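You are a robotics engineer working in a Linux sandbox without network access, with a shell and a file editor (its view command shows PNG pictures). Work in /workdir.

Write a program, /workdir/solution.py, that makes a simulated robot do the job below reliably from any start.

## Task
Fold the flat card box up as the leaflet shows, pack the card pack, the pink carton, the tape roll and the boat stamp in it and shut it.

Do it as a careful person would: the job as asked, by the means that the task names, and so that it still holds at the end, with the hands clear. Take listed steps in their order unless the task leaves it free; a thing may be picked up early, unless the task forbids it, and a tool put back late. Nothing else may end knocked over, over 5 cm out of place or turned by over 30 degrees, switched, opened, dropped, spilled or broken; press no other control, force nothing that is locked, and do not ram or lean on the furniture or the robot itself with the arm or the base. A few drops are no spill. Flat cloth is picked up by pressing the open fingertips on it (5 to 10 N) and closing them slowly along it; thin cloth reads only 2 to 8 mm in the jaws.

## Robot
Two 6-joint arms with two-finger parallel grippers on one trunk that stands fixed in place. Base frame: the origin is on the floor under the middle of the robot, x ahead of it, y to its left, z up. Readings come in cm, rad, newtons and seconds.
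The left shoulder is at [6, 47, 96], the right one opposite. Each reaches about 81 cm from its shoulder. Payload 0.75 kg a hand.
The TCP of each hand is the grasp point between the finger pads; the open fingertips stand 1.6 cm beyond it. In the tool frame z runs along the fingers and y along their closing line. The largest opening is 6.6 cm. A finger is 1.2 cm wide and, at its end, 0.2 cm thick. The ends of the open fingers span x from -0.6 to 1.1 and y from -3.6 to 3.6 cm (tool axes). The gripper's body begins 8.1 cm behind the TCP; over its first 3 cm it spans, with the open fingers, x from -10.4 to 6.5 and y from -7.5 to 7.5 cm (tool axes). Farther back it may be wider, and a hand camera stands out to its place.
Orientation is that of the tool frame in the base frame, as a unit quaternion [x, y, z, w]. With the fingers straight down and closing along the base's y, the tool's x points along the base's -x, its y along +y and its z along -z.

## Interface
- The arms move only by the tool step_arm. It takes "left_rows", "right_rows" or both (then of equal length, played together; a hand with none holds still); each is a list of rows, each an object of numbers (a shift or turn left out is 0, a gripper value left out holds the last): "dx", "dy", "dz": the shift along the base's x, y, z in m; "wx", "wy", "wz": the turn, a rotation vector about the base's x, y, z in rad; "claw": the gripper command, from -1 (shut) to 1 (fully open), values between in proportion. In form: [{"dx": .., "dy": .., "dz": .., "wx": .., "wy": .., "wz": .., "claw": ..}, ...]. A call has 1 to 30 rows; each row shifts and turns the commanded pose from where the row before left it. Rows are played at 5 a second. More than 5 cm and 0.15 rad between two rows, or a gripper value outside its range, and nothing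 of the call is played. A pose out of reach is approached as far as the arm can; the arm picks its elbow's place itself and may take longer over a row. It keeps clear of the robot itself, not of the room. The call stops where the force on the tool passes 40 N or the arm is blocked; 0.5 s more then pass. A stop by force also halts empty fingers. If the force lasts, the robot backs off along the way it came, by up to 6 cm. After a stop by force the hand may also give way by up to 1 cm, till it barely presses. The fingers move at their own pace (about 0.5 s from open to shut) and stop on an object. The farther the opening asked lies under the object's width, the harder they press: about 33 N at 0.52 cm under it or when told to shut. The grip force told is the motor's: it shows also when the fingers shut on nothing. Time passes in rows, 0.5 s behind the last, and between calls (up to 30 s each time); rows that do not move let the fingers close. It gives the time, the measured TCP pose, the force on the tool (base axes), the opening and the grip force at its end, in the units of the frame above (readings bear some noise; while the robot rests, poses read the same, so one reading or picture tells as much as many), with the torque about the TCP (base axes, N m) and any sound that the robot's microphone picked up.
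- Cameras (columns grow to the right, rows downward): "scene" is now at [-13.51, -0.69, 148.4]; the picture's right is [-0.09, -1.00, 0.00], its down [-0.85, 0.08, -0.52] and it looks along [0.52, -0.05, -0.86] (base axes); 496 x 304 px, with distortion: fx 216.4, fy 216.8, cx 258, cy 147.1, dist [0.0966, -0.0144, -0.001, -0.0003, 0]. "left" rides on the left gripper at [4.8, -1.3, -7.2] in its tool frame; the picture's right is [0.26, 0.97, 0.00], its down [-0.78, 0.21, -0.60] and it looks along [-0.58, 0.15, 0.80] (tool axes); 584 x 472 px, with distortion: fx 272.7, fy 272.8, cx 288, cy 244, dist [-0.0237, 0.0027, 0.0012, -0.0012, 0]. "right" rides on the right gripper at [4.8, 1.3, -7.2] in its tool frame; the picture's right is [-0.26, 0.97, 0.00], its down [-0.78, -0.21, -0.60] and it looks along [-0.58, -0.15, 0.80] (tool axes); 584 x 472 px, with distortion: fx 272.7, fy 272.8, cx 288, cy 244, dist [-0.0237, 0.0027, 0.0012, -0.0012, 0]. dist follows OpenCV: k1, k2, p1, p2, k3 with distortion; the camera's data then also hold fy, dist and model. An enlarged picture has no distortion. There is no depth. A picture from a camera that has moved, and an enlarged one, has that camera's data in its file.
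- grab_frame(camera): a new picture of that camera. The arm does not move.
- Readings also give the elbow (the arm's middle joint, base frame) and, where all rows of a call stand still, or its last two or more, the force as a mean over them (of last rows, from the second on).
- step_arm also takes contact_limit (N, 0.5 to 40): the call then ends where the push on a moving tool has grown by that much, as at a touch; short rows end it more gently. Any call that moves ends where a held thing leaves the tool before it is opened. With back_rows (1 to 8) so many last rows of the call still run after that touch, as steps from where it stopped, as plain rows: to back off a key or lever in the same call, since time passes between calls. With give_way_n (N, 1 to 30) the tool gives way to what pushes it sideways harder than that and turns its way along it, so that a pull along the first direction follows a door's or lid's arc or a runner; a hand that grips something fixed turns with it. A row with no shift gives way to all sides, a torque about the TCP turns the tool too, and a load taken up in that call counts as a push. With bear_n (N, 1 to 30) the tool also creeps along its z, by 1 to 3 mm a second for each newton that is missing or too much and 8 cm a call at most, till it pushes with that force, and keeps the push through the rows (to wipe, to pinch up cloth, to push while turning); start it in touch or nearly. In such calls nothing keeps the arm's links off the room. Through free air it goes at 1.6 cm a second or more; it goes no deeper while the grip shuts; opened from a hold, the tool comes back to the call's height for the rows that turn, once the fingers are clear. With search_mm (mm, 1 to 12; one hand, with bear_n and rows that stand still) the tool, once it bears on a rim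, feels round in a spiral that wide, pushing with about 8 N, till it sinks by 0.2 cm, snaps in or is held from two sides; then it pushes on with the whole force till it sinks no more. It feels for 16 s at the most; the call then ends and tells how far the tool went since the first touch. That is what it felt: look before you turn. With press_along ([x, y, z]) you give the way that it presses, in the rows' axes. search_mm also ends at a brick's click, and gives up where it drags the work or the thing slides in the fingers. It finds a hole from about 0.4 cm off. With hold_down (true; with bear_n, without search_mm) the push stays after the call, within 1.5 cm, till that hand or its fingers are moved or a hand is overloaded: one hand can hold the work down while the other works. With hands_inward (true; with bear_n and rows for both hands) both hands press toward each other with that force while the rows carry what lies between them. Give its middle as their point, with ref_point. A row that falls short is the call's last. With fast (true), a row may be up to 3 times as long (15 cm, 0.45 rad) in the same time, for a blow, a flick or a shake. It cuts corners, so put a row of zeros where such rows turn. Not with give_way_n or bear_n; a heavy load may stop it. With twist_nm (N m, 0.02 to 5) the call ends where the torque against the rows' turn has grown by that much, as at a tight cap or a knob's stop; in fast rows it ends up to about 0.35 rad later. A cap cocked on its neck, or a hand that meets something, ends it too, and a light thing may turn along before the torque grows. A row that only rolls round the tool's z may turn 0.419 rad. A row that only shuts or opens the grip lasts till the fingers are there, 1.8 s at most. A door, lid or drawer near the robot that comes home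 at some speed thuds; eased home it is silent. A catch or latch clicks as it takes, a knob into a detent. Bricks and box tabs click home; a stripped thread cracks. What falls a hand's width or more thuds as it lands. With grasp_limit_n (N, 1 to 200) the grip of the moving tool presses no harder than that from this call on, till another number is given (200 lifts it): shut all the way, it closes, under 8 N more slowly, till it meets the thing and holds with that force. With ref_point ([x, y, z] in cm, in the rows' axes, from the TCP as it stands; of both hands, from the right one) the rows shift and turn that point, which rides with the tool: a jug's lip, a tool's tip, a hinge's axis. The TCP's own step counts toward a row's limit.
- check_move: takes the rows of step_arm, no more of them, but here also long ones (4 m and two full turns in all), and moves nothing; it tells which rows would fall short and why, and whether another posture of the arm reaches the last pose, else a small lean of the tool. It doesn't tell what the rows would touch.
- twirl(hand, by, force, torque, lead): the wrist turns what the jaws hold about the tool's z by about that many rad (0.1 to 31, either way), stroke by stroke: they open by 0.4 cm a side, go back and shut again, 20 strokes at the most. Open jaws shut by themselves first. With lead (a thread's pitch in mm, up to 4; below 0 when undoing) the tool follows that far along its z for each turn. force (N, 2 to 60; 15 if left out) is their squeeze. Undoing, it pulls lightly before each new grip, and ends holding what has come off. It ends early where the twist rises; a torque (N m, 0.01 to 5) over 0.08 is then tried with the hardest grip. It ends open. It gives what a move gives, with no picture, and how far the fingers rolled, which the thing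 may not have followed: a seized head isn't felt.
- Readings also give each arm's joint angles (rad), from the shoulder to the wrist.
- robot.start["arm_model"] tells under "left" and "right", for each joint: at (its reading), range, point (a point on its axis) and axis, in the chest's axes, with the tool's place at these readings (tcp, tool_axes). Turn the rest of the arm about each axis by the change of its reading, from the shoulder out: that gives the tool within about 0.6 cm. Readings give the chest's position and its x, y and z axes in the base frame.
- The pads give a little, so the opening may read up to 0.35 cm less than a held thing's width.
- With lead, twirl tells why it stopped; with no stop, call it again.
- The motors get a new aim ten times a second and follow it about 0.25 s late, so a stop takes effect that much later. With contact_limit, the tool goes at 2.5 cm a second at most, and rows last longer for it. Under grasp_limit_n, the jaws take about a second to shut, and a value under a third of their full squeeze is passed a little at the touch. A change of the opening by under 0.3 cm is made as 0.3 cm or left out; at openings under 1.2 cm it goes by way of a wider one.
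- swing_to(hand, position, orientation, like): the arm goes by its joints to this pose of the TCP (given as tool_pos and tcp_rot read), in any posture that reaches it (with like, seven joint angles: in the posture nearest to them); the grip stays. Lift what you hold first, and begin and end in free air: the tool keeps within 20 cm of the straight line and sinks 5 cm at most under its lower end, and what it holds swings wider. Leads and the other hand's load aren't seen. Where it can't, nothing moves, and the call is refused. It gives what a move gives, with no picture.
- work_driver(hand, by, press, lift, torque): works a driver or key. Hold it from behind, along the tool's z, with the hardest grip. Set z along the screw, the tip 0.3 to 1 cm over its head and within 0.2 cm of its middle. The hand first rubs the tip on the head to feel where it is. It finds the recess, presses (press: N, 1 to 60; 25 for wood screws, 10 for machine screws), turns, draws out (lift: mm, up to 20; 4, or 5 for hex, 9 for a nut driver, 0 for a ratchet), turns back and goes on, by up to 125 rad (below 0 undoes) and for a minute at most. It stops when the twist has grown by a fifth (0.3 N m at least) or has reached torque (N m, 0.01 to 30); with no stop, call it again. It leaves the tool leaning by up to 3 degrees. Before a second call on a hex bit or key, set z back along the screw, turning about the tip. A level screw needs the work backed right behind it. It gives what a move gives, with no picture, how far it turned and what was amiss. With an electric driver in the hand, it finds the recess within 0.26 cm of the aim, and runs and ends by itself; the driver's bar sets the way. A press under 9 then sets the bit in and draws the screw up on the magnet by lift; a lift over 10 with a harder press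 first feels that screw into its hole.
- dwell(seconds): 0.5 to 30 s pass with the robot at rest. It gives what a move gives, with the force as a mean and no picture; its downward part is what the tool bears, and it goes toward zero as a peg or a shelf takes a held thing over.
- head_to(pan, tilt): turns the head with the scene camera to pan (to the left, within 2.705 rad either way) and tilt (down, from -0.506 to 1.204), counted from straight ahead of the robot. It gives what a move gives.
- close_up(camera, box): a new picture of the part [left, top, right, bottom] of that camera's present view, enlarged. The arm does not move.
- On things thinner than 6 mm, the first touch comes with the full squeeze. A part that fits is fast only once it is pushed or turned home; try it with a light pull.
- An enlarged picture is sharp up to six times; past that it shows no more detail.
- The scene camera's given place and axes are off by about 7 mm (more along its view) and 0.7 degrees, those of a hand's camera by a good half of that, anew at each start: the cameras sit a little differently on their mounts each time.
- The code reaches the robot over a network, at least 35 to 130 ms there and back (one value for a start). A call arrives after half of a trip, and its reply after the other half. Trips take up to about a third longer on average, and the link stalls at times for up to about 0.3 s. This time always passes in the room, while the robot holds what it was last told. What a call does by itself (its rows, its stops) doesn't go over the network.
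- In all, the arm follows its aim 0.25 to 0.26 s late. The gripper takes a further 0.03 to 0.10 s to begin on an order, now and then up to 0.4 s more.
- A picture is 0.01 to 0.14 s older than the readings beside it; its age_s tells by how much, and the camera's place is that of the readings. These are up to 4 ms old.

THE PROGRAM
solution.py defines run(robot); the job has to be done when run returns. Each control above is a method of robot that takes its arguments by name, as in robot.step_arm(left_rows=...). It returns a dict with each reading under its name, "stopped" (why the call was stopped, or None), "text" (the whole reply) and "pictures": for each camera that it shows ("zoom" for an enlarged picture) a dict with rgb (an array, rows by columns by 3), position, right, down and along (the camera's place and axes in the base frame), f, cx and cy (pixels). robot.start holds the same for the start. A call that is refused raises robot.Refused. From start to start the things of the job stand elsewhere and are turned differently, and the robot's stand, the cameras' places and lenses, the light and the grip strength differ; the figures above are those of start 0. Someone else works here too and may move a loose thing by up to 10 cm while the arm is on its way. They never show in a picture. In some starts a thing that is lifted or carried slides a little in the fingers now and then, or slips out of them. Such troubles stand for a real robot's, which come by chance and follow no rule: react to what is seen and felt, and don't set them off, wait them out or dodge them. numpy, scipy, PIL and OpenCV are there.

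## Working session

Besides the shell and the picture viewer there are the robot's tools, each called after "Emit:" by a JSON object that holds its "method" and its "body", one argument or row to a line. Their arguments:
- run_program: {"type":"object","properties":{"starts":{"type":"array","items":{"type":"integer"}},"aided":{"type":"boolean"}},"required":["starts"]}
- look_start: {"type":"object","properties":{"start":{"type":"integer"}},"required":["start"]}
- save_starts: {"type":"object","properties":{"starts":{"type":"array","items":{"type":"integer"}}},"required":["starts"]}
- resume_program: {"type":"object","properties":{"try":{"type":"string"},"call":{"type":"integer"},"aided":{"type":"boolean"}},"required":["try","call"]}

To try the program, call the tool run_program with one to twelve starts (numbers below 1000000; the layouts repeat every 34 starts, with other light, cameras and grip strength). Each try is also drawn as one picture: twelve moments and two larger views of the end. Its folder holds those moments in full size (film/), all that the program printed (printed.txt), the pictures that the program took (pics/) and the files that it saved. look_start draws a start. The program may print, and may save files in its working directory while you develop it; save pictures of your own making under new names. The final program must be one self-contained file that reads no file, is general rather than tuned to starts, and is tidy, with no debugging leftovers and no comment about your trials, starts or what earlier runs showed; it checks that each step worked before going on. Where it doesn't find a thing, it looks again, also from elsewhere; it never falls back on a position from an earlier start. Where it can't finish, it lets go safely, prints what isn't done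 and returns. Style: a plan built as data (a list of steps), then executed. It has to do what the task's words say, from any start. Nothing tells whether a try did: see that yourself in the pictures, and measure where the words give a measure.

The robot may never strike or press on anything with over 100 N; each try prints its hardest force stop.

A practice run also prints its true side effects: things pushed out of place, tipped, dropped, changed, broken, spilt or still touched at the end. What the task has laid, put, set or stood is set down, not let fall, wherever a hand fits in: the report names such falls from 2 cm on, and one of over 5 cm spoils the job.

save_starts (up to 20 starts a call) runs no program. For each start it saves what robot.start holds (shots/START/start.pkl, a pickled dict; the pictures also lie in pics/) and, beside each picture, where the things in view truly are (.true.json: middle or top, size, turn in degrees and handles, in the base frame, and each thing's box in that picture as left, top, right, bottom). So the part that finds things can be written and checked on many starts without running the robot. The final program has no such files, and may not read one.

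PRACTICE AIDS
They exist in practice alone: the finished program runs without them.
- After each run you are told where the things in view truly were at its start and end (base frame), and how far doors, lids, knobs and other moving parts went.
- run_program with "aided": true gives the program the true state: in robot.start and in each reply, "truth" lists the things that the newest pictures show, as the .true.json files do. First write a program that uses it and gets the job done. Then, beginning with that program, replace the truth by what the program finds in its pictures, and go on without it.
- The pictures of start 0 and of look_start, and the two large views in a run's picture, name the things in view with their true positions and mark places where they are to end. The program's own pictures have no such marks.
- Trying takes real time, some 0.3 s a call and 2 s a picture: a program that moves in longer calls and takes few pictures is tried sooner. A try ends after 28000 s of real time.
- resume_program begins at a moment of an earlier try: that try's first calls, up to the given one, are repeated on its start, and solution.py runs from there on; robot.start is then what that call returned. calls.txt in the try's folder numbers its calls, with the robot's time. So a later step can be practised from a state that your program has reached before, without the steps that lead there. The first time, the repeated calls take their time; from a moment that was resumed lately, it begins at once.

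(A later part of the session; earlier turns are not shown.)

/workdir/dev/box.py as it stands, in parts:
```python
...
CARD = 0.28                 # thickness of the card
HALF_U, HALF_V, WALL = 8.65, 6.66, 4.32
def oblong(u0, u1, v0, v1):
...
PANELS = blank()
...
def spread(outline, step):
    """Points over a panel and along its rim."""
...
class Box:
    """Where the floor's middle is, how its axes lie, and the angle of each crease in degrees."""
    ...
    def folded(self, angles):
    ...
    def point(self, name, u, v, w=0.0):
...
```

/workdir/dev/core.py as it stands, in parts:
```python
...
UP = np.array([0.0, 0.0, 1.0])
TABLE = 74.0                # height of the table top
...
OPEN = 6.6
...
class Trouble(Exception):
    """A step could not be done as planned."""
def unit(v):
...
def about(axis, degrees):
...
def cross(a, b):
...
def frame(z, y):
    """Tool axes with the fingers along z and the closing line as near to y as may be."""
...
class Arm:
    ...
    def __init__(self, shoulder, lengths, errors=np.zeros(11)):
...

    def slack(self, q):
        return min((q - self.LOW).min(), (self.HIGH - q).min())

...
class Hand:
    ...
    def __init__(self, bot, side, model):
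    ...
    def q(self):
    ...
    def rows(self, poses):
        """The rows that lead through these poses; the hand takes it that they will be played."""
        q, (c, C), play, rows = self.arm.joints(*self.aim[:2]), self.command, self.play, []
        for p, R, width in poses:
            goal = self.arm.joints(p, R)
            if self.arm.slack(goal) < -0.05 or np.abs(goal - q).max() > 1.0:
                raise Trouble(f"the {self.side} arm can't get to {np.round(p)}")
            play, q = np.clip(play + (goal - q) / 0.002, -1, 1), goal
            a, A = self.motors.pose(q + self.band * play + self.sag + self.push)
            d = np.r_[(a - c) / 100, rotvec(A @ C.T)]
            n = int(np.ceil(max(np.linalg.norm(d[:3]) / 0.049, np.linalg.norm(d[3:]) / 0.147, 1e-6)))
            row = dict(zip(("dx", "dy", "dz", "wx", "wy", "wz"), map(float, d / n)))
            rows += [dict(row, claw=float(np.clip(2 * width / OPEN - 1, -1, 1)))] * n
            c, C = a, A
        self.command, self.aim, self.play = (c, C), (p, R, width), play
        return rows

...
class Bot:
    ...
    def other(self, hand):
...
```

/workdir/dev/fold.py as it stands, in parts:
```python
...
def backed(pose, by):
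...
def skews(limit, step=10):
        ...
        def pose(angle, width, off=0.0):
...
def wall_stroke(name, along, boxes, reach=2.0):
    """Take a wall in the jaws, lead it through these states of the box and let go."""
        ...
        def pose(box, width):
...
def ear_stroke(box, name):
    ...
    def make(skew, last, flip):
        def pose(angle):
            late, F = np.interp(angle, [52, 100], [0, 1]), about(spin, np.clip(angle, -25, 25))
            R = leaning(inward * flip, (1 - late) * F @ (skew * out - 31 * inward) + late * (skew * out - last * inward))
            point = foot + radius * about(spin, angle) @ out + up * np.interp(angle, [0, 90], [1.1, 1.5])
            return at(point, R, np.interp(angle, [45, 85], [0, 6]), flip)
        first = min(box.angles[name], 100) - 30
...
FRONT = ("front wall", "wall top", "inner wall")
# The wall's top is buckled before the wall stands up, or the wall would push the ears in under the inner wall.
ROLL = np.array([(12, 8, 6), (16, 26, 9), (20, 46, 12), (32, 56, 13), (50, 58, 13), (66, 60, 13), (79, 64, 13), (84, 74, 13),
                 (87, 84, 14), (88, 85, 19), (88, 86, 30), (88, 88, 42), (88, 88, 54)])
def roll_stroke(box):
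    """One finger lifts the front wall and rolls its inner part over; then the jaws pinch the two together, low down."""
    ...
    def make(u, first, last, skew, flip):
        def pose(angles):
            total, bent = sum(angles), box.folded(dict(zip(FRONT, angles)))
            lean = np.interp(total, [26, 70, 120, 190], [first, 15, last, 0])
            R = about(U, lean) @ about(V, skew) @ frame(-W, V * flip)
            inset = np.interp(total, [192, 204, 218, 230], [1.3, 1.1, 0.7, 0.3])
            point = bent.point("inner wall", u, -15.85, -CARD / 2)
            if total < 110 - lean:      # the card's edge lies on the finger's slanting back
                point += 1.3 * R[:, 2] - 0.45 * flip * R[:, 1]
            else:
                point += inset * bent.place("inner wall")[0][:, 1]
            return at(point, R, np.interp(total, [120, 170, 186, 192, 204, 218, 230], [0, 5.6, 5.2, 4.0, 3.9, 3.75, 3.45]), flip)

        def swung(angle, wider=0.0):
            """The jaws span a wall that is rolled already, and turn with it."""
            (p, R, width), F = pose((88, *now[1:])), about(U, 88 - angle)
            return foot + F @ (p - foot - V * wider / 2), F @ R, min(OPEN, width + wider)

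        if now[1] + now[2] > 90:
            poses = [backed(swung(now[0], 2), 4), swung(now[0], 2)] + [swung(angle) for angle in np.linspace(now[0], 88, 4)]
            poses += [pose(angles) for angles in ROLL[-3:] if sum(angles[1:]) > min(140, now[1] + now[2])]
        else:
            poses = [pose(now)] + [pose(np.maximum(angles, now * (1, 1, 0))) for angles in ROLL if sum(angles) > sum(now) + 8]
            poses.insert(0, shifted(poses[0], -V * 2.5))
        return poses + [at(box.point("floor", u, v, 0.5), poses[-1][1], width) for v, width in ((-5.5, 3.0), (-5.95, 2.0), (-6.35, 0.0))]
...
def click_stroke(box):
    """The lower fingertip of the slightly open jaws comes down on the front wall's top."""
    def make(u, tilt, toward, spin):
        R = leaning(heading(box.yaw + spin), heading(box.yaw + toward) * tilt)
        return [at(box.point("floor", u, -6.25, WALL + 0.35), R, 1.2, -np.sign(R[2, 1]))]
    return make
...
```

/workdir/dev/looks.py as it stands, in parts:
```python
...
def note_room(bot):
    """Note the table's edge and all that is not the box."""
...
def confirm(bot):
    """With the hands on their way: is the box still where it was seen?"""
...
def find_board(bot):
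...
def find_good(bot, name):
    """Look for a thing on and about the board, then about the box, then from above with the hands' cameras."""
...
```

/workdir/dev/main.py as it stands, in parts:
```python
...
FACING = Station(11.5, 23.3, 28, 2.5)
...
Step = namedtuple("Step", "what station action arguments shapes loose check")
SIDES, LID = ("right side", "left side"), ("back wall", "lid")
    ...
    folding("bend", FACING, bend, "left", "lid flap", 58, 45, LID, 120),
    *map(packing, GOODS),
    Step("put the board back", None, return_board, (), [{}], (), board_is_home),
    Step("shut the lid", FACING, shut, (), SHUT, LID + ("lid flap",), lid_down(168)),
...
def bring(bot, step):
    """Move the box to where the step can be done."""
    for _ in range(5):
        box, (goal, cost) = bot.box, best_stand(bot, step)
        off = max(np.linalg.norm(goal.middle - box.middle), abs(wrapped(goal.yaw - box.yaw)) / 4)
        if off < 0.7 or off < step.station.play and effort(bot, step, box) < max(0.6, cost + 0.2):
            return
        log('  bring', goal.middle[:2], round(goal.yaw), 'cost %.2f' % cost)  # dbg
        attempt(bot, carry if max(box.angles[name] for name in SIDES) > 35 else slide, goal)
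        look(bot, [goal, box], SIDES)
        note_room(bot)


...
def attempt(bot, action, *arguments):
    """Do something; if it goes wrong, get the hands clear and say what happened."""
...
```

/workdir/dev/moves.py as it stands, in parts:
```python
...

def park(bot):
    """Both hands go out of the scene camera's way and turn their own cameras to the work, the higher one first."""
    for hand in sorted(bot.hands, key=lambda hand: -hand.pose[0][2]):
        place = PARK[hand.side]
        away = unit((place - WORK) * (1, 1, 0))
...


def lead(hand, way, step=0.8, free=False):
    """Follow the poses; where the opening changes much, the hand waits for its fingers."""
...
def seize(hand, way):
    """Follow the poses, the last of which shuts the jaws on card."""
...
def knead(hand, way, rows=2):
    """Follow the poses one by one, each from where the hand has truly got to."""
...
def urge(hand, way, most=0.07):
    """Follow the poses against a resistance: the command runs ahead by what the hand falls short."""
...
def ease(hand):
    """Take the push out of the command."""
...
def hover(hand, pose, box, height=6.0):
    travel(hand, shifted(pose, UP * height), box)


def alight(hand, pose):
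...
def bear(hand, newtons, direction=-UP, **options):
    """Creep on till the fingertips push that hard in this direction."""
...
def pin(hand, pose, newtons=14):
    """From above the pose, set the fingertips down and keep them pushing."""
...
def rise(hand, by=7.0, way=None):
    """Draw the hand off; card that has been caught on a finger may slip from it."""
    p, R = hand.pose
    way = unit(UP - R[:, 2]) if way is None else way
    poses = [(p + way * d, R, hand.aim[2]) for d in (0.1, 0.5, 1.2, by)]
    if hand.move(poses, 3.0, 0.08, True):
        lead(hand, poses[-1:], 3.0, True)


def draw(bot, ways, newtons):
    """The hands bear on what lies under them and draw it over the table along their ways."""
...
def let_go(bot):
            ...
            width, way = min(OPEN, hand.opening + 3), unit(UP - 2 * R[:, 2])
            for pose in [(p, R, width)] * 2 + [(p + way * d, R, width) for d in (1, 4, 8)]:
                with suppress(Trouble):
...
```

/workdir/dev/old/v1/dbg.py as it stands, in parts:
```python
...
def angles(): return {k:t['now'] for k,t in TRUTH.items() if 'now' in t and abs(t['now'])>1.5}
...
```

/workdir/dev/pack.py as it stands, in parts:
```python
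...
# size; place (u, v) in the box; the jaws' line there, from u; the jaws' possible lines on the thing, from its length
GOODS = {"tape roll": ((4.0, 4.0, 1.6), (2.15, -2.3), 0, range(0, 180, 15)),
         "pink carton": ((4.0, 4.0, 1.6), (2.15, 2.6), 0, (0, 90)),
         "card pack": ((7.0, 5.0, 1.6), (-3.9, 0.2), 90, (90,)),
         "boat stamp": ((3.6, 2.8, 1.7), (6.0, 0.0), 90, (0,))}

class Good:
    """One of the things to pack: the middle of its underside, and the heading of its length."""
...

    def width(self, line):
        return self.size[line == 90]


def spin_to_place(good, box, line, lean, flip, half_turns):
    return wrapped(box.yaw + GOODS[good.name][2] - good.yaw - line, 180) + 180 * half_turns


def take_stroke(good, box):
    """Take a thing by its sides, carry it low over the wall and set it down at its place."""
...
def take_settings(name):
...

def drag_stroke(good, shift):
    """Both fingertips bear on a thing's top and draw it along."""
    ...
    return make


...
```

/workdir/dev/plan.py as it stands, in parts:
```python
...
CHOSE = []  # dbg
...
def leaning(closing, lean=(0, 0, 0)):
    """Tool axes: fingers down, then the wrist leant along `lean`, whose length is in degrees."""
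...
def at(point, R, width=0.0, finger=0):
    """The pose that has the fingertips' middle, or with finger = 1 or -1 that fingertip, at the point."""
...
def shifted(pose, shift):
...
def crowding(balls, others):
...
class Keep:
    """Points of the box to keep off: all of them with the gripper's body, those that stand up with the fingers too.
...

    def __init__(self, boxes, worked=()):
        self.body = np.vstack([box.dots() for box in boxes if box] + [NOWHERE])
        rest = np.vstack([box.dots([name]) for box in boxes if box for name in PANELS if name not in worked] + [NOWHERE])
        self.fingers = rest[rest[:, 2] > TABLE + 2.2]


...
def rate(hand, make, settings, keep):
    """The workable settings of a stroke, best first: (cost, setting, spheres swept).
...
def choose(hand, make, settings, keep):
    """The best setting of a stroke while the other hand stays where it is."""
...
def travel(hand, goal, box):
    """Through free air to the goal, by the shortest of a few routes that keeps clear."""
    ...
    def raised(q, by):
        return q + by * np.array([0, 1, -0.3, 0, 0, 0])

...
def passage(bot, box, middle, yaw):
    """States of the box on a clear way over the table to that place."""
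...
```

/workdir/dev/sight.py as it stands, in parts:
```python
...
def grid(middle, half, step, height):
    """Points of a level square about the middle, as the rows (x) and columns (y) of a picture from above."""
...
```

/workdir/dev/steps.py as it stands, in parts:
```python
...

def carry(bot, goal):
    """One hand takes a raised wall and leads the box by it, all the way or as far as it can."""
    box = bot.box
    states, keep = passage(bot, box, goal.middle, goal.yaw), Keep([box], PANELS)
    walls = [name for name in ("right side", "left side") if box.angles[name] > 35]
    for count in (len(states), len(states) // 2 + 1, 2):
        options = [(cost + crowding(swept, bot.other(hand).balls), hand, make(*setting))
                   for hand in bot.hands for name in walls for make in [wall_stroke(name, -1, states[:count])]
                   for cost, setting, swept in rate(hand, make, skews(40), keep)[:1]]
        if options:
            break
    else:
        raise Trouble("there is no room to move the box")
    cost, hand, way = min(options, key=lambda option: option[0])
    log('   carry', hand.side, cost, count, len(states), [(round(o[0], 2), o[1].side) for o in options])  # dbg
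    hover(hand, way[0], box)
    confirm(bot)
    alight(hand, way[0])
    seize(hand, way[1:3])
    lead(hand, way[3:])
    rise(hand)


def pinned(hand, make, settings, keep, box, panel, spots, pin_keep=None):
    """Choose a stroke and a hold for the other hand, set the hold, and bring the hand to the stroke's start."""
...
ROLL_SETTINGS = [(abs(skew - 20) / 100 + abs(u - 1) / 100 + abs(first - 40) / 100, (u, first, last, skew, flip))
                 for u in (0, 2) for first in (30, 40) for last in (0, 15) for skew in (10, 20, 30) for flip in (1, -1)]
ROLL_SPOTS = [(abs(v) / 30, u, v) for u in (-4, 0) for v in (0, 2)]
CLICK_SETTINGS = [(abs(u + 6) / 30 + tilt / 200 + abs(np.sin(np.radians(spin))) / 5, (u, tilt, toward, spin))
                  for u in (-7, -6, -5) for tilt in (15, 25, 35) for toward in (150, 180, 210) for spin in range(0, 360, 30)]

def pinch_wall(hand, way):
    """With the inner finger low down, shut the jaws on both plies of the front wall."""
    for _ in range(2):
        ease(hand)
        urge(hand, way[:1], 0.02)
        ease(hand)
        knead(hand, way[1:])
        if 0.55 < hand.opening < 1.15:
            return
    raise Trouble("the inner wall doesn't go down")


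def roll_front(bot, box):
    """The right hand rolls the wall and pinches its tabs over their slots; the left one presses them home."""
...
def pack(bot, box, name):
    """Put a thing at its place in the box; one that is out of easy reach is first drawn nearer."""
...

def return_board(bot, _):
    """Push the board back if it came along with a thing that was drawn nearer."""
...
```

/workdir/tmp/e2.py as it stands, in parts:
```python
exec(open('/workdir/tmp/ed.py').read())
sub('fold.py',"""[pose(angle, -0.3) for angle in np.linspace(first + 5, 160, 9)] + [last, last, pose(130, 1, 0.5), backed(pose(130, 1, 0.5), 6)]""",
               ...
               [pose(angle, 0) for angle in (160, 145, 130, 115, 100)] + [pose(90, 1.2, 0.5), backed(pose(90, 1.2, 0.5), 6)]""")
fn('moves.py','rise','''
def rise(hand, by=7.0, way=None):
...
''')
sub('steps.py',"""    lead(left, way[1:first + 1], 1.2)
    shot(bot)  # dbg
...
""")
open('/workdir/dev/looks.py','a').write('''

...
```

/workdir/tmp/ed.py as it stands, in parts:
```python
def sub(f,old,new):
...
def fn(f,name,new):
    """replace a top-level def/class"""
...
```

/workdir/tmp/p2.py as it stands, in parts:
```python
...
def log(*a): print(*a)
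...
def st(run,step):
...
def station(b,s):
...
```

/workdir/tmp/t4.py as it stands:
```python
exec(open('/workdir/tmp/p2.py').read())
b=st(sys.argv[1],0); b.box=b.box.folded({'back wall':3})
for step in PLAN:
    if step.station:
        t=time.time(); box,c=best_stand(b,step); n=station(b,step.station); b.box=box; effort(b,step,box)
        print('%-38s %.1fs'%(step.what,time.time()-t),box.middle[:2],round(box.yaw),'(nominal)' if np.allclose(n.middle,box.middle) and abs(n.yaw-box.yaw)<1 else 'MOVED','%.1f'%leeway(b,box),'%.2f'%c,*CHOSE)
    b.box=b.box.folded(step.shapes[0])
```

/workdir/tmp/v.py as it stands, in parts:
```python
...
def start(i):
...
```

```bash
cd /workdir; cat > tmp/e3.py <<'EOF'
exec(open('/workdir/tmp/ed.py').read())
# reach
sub('core.py',"if self.arm.slack(goal) < -0.05 or","if self.arm.slack(goal) < min(0, self.arm.slack(q)) - 0.05 or")
sub('core.py',"""    def slack(self, q):""","""    def reined(self, pose):
        \"\"\"The pose, drawn level toward the shoulder if it would stretch the arm too far.\"\"\"
        p, R, width = pose
        w = p - R[:, 2] * self.hand - self.shoulder
        beyond = np.hypot(*w[:2]) - np.sqrt(max(0, (self.upper + self.fore - 1.0) ** 2 - w[2] ** 2))
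        return p - max(0, beyond) * unit(w * (1, 1, 0)), R, width

    def slack(self, q):""")
sub('plan.py',"return q + by * np.array([0, 1, -0.3, 0, 0, 0])","return q + by * np.array([0, 1, -0.3 * (q[2] > 0.6), 0, 0, 0])")
sub('moves.py',"travel(hand, shifted(pose, UP * height), box)","travel(hand, hand.arm.reined(shifted(pose, UP * height)), box)")
sub('moves.py',"""for d in (0.1, 0.5, 1.2, by)]
""","""for d in (0.1, 0.5, 1.2)] + [hand.arm.reined((p + way * by, R, hand.aim[2]))]
""")
sub('moves.py',"for pose in [(p, R, width)] * 2 + [(p + way * d, R, width) for d in (1, 4, 8)]:","for pose in [(p, R, width)] * 2 + [(p + way, R, width)] + [hand.arm.reined((p + way * d, R, width)) for d in (4, 8)]:")
sub('looks.py',"""    park(bot)
    starts = guesses""","""    if not attempt(bot, park):
        park(bot)
    starts = guesses""")
# carry
fn('steps.py','carry','''
def carry(bot, goal):
    """One hand takes a raised wall and leads the box by it, all the way or as far as it easily can."""
    box, options = bot.box, []
    states, keep = passage(bot, box, goal.middle, goal.yaw), Keep([box], PANELS)
    for count in range(len(states), 1, -1):
        undone = 0.7 * (len(states) - count) / (len(states) - 1)
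        if any(option[0] < undone + 0.1 for option in options):
            break
        options += [(cost + crowding(swept, bot.other(hand).balls) + undone, hand, make(*setting))
                    for hand in bot.hands for name in SIDES if box.angles[name] > 35 for make in [wall_stroke(name, -1, states[:count])]
                    for cost, setting, swept in rate(hand, make, skews(40), keep)[:1]]
    if not options:
        raise Trouble("there is no room to move the box")
    cost, hand, way = min(options, key=lambda option: option[0])
    log('   carry', hand.side, '%.2f' % cost, len(way) - 4, len(states))  # dbg
    hover(hand, way[0], box)
    confirm(bot)
    alight(hand, way[0])
    seize(hand, way[1:3])
    lead(hand, way[3:])
    rise(hand)
''')
sub('main.py',"""    for _ in range(5):
        box, (goal""","""    for _ in range(7):
        box, (goal""")
# ears
sub('fold.py',"""            point = foot + radius * about(spin, angle) @ out + up * np.interp(angle, [0, 90], [1.1, 1.5])
            return at(point, R, np.interp(angle, [45, 85], [0, 6]), flip)""","""            width = np.interp(angle, [45, 90], [0, 6])
            height = max(np.interp(angle, [0, 90], [1.1, 1.5]), 1.1 + width * flip * R[2, 1])
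            return at(foot + radius * about(spin, angle) @ out + up * height, R, width, flip)""")
sub('fold.py',"np.interp(angle, [52, 100], [0, 1])","np.interp(angle, [48, 90], [0, 1])")
# roll
sub('fold.py',"(16, 26, 9), (20, 46, 12), (32, 56, 13), (50, 58, 13), (66, 60, 13)","(18, 24, 9), (25, 42, 12), (38, 52, 13), (53, 57, 13), (67, 60, 13)")
sub('fold.py',"np.interp(total, [26, 70, 120, 190], [first, 15, last, 0])","np.interp(total, [26, 55, 85, 120, 160, 190], [first, 22, 27, 27, last, 0])")
sub('fold.py',"np.interp(total, [192, 204, 218, 230], [1.3, 1.1, 0.7, 0.3])","np.interp(total, [150, 192, 204, 218, 230], [1.5, 1.3, 1.1, 0.7, 0.3])")
sub('fold.py',"point += 1.3 * R[:, 2] - 0.45 * flip * R[:, 1]","point += 1.5 * R[:, 2] - 0.5 * flip * R[:, 1]")
s=open('/workdir/dev/fold.py').read(); a=s.index('        def swung('); b=s.index('        else:\n            poses = [pose(now)]')
open('/workdir/dev/fold.py','w').write(s[:a]+'''        def span(wall, width):
            """The jaws span a wall that is rolled already, the outer finger on its face."""
            R = about(U, 20) @ about(V, skew) @ frame(-W, V * flip)
            return at(box.folded({"front wall": wall}).point("front wall", u, -HALF_V - 3.1, -CARD / 2), R, width, -flip)

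        if now[1] + now[2] > 85:
            wide = shifted(span(now[0], OPEN), -V * 1.2)
            poses = [backed(wide, 4), wide] + [span(angle, OPEN) for angle in np.linspace(now[0], 88, 3)]
            poses += [backed(span(88, OPEN), 0.3), backed(span(88, 3.9), 0.3)] + [pose(angles) for angles in ROLL[-3:]]
'''+s[b:])
sub('fold.py','box.point("floor", u, -6.25, WALL + 0.35)','box.point("floor", u, -6.45, WALL + 0.35)')
fn('steps.py','roll_front','''
def lock_tabs(bot, box):
    """The left hand bears on the wall's top while the right one's jaws work the tabs to and fro over their slots."""
    left, right = bot.hands
    V, clicks = box.axes[:, 1], bot.clicks
    bear(right, 4, hold_down=True)
    for _ in range(2):
        rise(left, 6, UP)
        rolled = Box(box.middle + V * ((right.pose[0] - box.middle) @ V + 6.38), box.axes, dict(box.angles, **dict.fromkeys(FRONT, 90)))
        press = click_stroke(rolled)
        spot, = press(*choose(left, press, CLICK_SETTINGS, Keep([rolled], PANELS)))
        hover(left, spot, rolled, 3)
        pin(left, spot, 13)
        ease(right)
        p, R = right.pose
        for width in (1.25, 0, 2.2, 0):
            knead(right, [(p, R, width)], 3)
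            if bot.clicks >= clicks + 2:
                bot.locked = True
                return


def roll_front(bot, box):
    """The right hand rolls the wall and pinches its tabs over their slots; the left one presses them home."""
    left, right = bot.hands
    way = yield from pinned(right, roll_stroke(box), ROLL_SETTINGS, Keep([box], FRONT), box, "floor", ROLL_SPOTS)
    urge(right, way[1:-3], 0.04)
    if pinch_wall(right, way[-3:]):
        lock_tabs(bot, box)
    rise(left, 6, UP)
    p, R = right.pose
    knead(right, [(p + UP * z, R, 2.5 if bot.locked else OPEN) for z in (0.3, 5)])
    rise(right, 3)
''')
fn('steps.py','pinch_wall','''
def pinch_wall(hand, way):
    """With the inner finger low down, shut the jaws on both plies of the front wall; tells whether they have them."""
    for _ in range(2):
        ease(hand)
        urge(hand, way[:1], 0.02)
        ease(hand)
        knead(hand, way[1:])
        if 0.55 < hand.opening < 1.15:
            return True
    return False
''')
# goods
sub('pack.py','''GOODS = {"tape roll": ((4.0, 4.0, 1.6), (2.15, -2.3), 0, range(0, 180, 15)),
         "pink carton": ((4.0, 4.0, 1.6), (2.15, 2.6), 0, (0, 90)),
         "card pack": ((7.0, 5.0, 1.6), (-3.9, 0.2), 90, (90,)),
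         "boat stamp": ((3.6, 2.8, 1.7), (6.0, 0.0), 90, (0,))}''','''GOODS = {"card pack": ((7.0, 5.0, 1.6), (-3.2, 0.0), 90, (90,)),
         "pink carton": ((4.0, 4.0, 1.6), (3.1, 3.2), 0, (0, 90)),
         "tape roll": ((4.0, 4.0, 1.6), (3.2, -2.5), 0, range(0, 180, 15)),
         "boat stamp": ((3.6, 2.8, 1.7), (-2.2, 4.35), 0, (0,))}''')
sub('pack.py','''    def width(self, line):
        return self.size[line == 90]
''','''    def width(self, line):
        return self.size[line == 90]

    def dots(self):
        """Points of its upper face."""
        length, width, height = self.size
        outline = np.c_[oblong(-length / 2, length / 2, -width / 2, width / 2), np.zeros(4)]
        return self.foot + spread(outline, 1.0) @ about(UP, self.yaw).T + UP * height
''')
s=open('/workdir/dev/pack.py').read(); a=s.index('def drag_stroke')
open('/workdir/dev/pack.py','w').write(s[:a]+'''def drag_stroke(hand, good, shift):
    """Both fingertips bear on a thing's top and draw it along, leaning as the reach needs."""
    def make(u, v, width, more, flip):
        top = good.foot + about(UP, good.yaw) @ (u, v, good.size[2])
        axes = [(point, natural(hand, point, flip, more)) for t in np.linspace(0, 1, 8) for point in [top + shift * t]]
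        return [at(point + UP * 0.8 * np.hypot(*R[:2, 2]), R, width) for point, R in axes]
    return make


def drag_settings(good):
    offsets, widths = ((0,), (good.size[1] - 1.8,)) if good.name in GOODS else ((0, 1.5, -1.5, 3.5, -3.5), (6, 2))
    return [(np.hypot(u, v) / 15 + (width < 3) / 8 + abs(more) / 100, (u, v, width, more, flip))
            for u in offsets for v in offsets for width in widths for more in (-4, 3, 10) for flip in (0, 180)]
''')
fn('moves.py','natural','''
def natural(hand, point, spin=0.0, more=0.0):
    """Tool axes that lean toward the shoulder only as far as the reach needs, and so many degrees more."""
    back = (hand.arm.shoulder - point) * (1, 1, 0)
    lean = np.clip((np.linalg.norm(back) - 55) * 2.6 + more, 0, 45)
    return leaning(about(UP, spin) @ cross(back, UP), unit(back) * lean)
''')
sub('plan.py',"""    def __init__(self, boxes, worked=()):""","""    def __init__(self, boxes, worked=(), goods=()):""")
sub('plan.py',"self.fingers = rest[rest[:, 2] > TABLE + 2.2]","self.fingers = np.vstack([rest[rest[:, 2] > TABLE + 2.2]] + [good.dots() for good in goods])")
fn('steps.py','drag','''
def drag(bot, hand, good, shift, others=()):
    make = drag_stroke(hand, good, shift)
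    way = make(*choose(hand, make, drag_settings(good), Keep([bot.box], goods=others)))
    log('   drag', shift, *CHOSE)  # dbg
    hover(hand, way[0], bot.box, 4)
    draw(bot, {hand: way}, 4)
''')
fn('steps.py','return_board','''
def move_board(bot, place):
    """The right hand draws the board to a place, with its fingertips between the goods."""
    others = [find_good(bot, name) for name in GOODS if name not in bot.packed]
    drag(bot, bot.right, bot.board, place - bot.board.foot, others)
    park(bot)
    note_room(bot)
    find_board(bot)


def board_place(bot, boxes, cost):
    """Of the places on the table to which the board has a way clear of these boxes, the one with the least cost."""
    board, taken = bot.board, np.vstack([box.dots() for box in boxes])[:, :2]
    dots, there = board.dots(), cdist(bot.board.dots()[:, :2], bot.box.dots()[:, :2]).min()
    places = sorted(grid(board.foot, 20, 1.0, TABLE).reshape(-1, 3), key=cost)
    for place in places:
        if place @ bot.inward - bot.edge > 6 and cdist((dots + place - board.foot)[:, :2], taken).min() > 1.5 and all(
                cdist((dots + (place - board.foot) * t)[:, :2], bot.box.dots()[:, :2]).min() > min(1, there - 0.1) for t in (0.25, 0.5, 0.75)):
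            return place
    raise Trouble("there is no room for the board")


def board_reach(bot, place):
    return np.linalg.norm((place - bot.right.arm.shoulder)[:2])


def fetch_board(bot, box):
    yield 0
    find_board(bot)
    move_board(bot, board_place(bot, [box], lambda place: max(52, board_reach(bot, place)) + 0.2 * np.linalg.norm(place - bot.board.foot)))


def return_board(bot, _):
    yield 0
    move_board(bot, bot.board_home.foot)
''')
sub('steps.py',"def move_board(bot, place):\n    \"\"\"The right hand draws the board to a place, with its fingertips between the goods.\"\"\"\n","def move_board(bot, place):\n    \"\"\"The right hand draws the board to a place, with its fingertips between the goods.\"\"\"\n    park(bot)\n    find_board(bot)\n")
sub('main.py','''    *map(packing, GOODS),
''','''    Step("draw the board with the goods nearer", FACING, fetch_board, (), [{}], (), lambda bot: board_reach(bot, bot.board.foot) < 55),
    *map(packing, GOODS),
''')
EOF
python3 tmp/e3.py; ./bx.sh; cat > tmp/g7.py <<'EOF'
exec(open('/workdir/tmp/p2.py').read())
b=st('073_start3',15); b.box=station(b,FACING); keep=Keep([b.box],PANELS); h=b.right; b.things=b.things[np.linalg.norm(b.things[:,:2]-(57,-9),axis=1)>16]
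for i in map(int,sys.argv[1:]):
    s,T=start(i); T={t['name']:t for t in (T if isinstance(T,list) else T.values())}
    G=[Good(n,np.r_[T[n]['centre'][:2],74.9],T[n]['yaw']) for n in GOODS]
    c=np.mean([g.foot for g in G],0); b.board=Good('board',np.r_[c[:2],74],G[0].yaw-4)
    t=time.time(); p=board_place(b,[b.box],lambda place: max(52, board_reach(b, place)) + 0.2 * np.linalg.norm(place - b.board.foot)); sh=p-b.board.foot
    r=rate(h,drag_stroke(h,b.board,sh),drag_settings(b.board),Keep([b.box],goods=G)); o=[]
    for g in G:
        g.foot=g.foot+sh; q=rate(h,take_stroke(g,b.box),take_settings(g.name),keep); o.append('%.2f%s'%q[0][:2] if q else 'NONE')
    print(i,p[:2],'%.2f%s'%r[0][:2] if r else CHOSE,*o,'%.0fs'%(time.time()-t))
EOF
python3 tmp/g7.py 0 1 2 4 5 9 14 15 22 2>&1 | sed 's/, /,/g'
```

```text
0 [ 47.33 -15.55] 0.60(-3.5,1.5,6,3,0) 0.16(90,0,1,0) 0.22(0,20,-1,0) 0.08(0,0,1,0) 0.23(0,20,-1,0) 2s
1 [ 48.6  -17.27] 0.62(-3.5,0,6,-4,0) 0.16(90,0,1,0) 0.22(0,20,-1,0) 0.08(0,0,1,0) 0.21(0,20,-1,0) 2s
2 [ 48.38 -16.9 ] 0.32(3.5,-1.5,6,3,0) 0.17(90,0,1,0) 0.22(0,20,-1,0) 0.08(0,0,1,0) 0.30(0,20,-1,0) 2s
4 [ 49.35 -18.52] 0.36(1.5,0,6,-4,0) 0.23(90,0,1,0) 0.22(0,20,-1,0) 0.08(15,0,1,0) 0.37(0,20,-1,0) 2s
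5 [ 48.42 -17.27] 0.76(-1.5,0,6,-4,0) 0.16(90,0,1,0) 0.22(0,20,1,0) 0.08(0,0,1,0) 0.21(0,20,-1,0) 2s
9 [ 47.88 -16.35] 0.71(0,0,2,3,0) 0.16(90,0,1,0) 0.22(0,20,1,0) 0.08(0,0,1,0) 0.21(0,20,-1,0) 2s
14 [ 47.12 -15.32] 0.41(3.5,1.5,6,3,0) 0.16(90,0,1,0) 0.22(0,20,-1,0) 0.08(0,0,1,0) 0.26(0,20,-1,0) 2s
15 [ 48.88 -17.57] 0.73(0,0,6,-4,0) 0.16(90,0,1,0) 0.22(0,20,1,0) 0.08(0,0,1,0) 0.21(0,20,-1,0) 2s
22 [ 47.42 -15.97] 0.54(3.5,1.5,6,3,0) 0.16(90,0,1,0) 0.22(0,20,-1,0) 0.08(0,0,1,0) 0.24(0,20,-1,0) 2s
```

```bash
cd /workdir; ls; wc -l dev/*.py; cat bx.sh b.sh lg.sh
```

```text
__pycache__
b.sh
bx.sh
dev
last.sh
lg.sh
mont.py
pics
runs
shots
solution.py
start0
tmp
vis.py
   102 dev/box.py
     1 dev/cal.py
   111 dev/calib.py
   282 dev/core.py
    66 dev/dbg.py
    18 dev/e.py
   242 dev/fold.py
   151 dev/looks.py
   145 dev/main.py
   152 dev/moves.py
    71 dev/pack.py
   180 dev/plan.py
     5 dev/r.py
    38 dev/room.py
   277 dev/sight.py
    87 dev/spot.py
   389 dev/steps.py
    78 dev/x.py
    56 dev/y.py
  2451 total
cd /workdir; ./b.sh core box sight calib room pack spot plan fold moves looks steps main dbg "$@"
cd /workdir; F=""; for n in "$@"; do F="$F dev/$n.py"; done; cat $F > solution.py; python3 -m py_compile solution.py
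d=$(ls -d /workdir/runs/${1}* | head -1); cat $d/log.txt | grep -v "stops so far\|confirm\|board 0\|cost 0.00$" | cut -c1-150
```

```bash
cd /workdir; timeout 500 python3 tmp/t4.py 067_start3 2>&1 | tail -40
```

```text
lift the right side                    0.4s [29.77  2.9 ] -52 (nominal) 3.8 0.02 [0.   0.02 0.02] ((0, 1), (-6, 4, 0, 0, 135))
lift the left side                     0.5s [33.09  5.52] -50 (nominal) 5.6 0.30 [0.2 0.1 0. ] ((-20, 1), (-10.4, 4, 15, 45, 180))
stand up the right side                0.7s [36.63  6.93] -55 (nominal) 4.0 0.18 [0.08 0.1  0.  ] ((3, 30, 25, 0, -1), (-3, 4, 15, 90, 135))
stand up the left side                 0.8s [36.63  6.93] -55 (nominal) 4.0 0.33 [0.23 0.1  0.  ] ((0, 15, 25, 15, 1), (3, -4, 15, 270, 45))
fold in the right front ear            0.7s [36.63  6.93] -55 (nominal) 2.8 0.08 [0.03 0.05 0.  ] ((0, 0, 1), (-5, 10, 0, 0, 135))
fold in the left back ear              0.7s [36.63  6.93] -55 (nominal) 2.8 0.37 [0.32 0.05 0.  ] ((20, 0, -1), (5, -10, 0, 0, 0))
fold in the left front ear             2.8s [39.1  12.23] 41 MOVED 2.2 0.53 [0.48 0.05 0.  ] ((0, 10, 1), (5, 10, 0, 0, 45))
fold in the right back ear             0.8s [37.69 10.82] 41 (nominal) 2.2 0.15 [0.   0.15 0.  ] ((0, 0, -1), (-5, -10, 15, 225, 0))
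roll the front wall and lock its tabs  3.7s [34.86  1.63] -22 (nominal) 4.3 0.60 [0.07 0.28 0.5 ] ((0, 40, 0, 20, 1), (-4, 0, 30, 90, 180))
raise the back wall                    0.3s [35.43  2.47] -17 (nominal) 3.7 0.10 [0.1 0.  0. ] ((10, 1), (0, 0, -1))
bend the left lid wing                 1.1s [35.43  2.47] -17 (nominal) 3.7 0.41 [0.3  0.11 0.  ] ((1.7, -75, -1, 20), (-3, 2, 15, 270, 0))
bend the right lid wing                1.0s [35.43  2.47] -17 (nominal) 3.7 0.53 [0.43 0.1  0.  ] ((-1.7, 75, -1, 20), (-3, 2, 15, 225, 0))
crease the left lid wing               1.1s [35.43  2.47] -17 (nominal) 3.7 0.26 [0.16 0.1  0.  ] ((1.7, -70, 1, 3.2, 0), (-3, 2, 15, 225, 0))
crease the right lid wing              1.1s [35.43  2.47] -17 (nominal) 3.7 0.26 [0.16 0.1  0.  ] ((-1.7, 70, -1, 3.2, 0), (-3, 2, 15, 225, 0))
bend the lid flap                      7.4s [35.43  2.47] -17 (nominal) 3.7 0.64 [0.25 0.29 0.32] ((3, 0, -1, -20), (-3, 2, 30, 180, 180))
draw the board with the goods nearer   0.0s [35.43  2.47] -17 (nominal) 3.7 0.00 [0.25 0.29 0.32] ((3, 0, -1, -20), (-3, 2, 30, 180, 180))
pack the card pack                     0.0s [35.43  2.47] -17 (nominal) 3.7 0.00 [0.25 0.29 0.32] ((3, 0, -1, -20), (-3, 2, 30, 180, 180))
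pack the pink carton                   0.0s [35.43  2.47] -17 (nominal) 3.7 0.00 [0.25 0.29 0.32] ((3, 0, -1, -20), (-3, 2, 30, 180, 180))
pack the tape roll                     0.0s [35.43  2.47] -17 (nominal) 3.7 0.00 [0.25 0.29 0.32] ((3, 0, -1, -20), (-3, 2, 30, 180, 180))
pack the boat stamp                    0.0s [35.43  2.47] -17 (nominal) 3.7 0.00 [0.25 0.29 0.32] ((3, 0, -1, -20), (-3, 2, 30, 180, 180))
shut the lid                           0.4s [35.43  2.47] -17 (nominal) 3.7 0.21 [0.04 0.15 0.15] ((-2, 0, 1), (0, 45, 15, 1))
```

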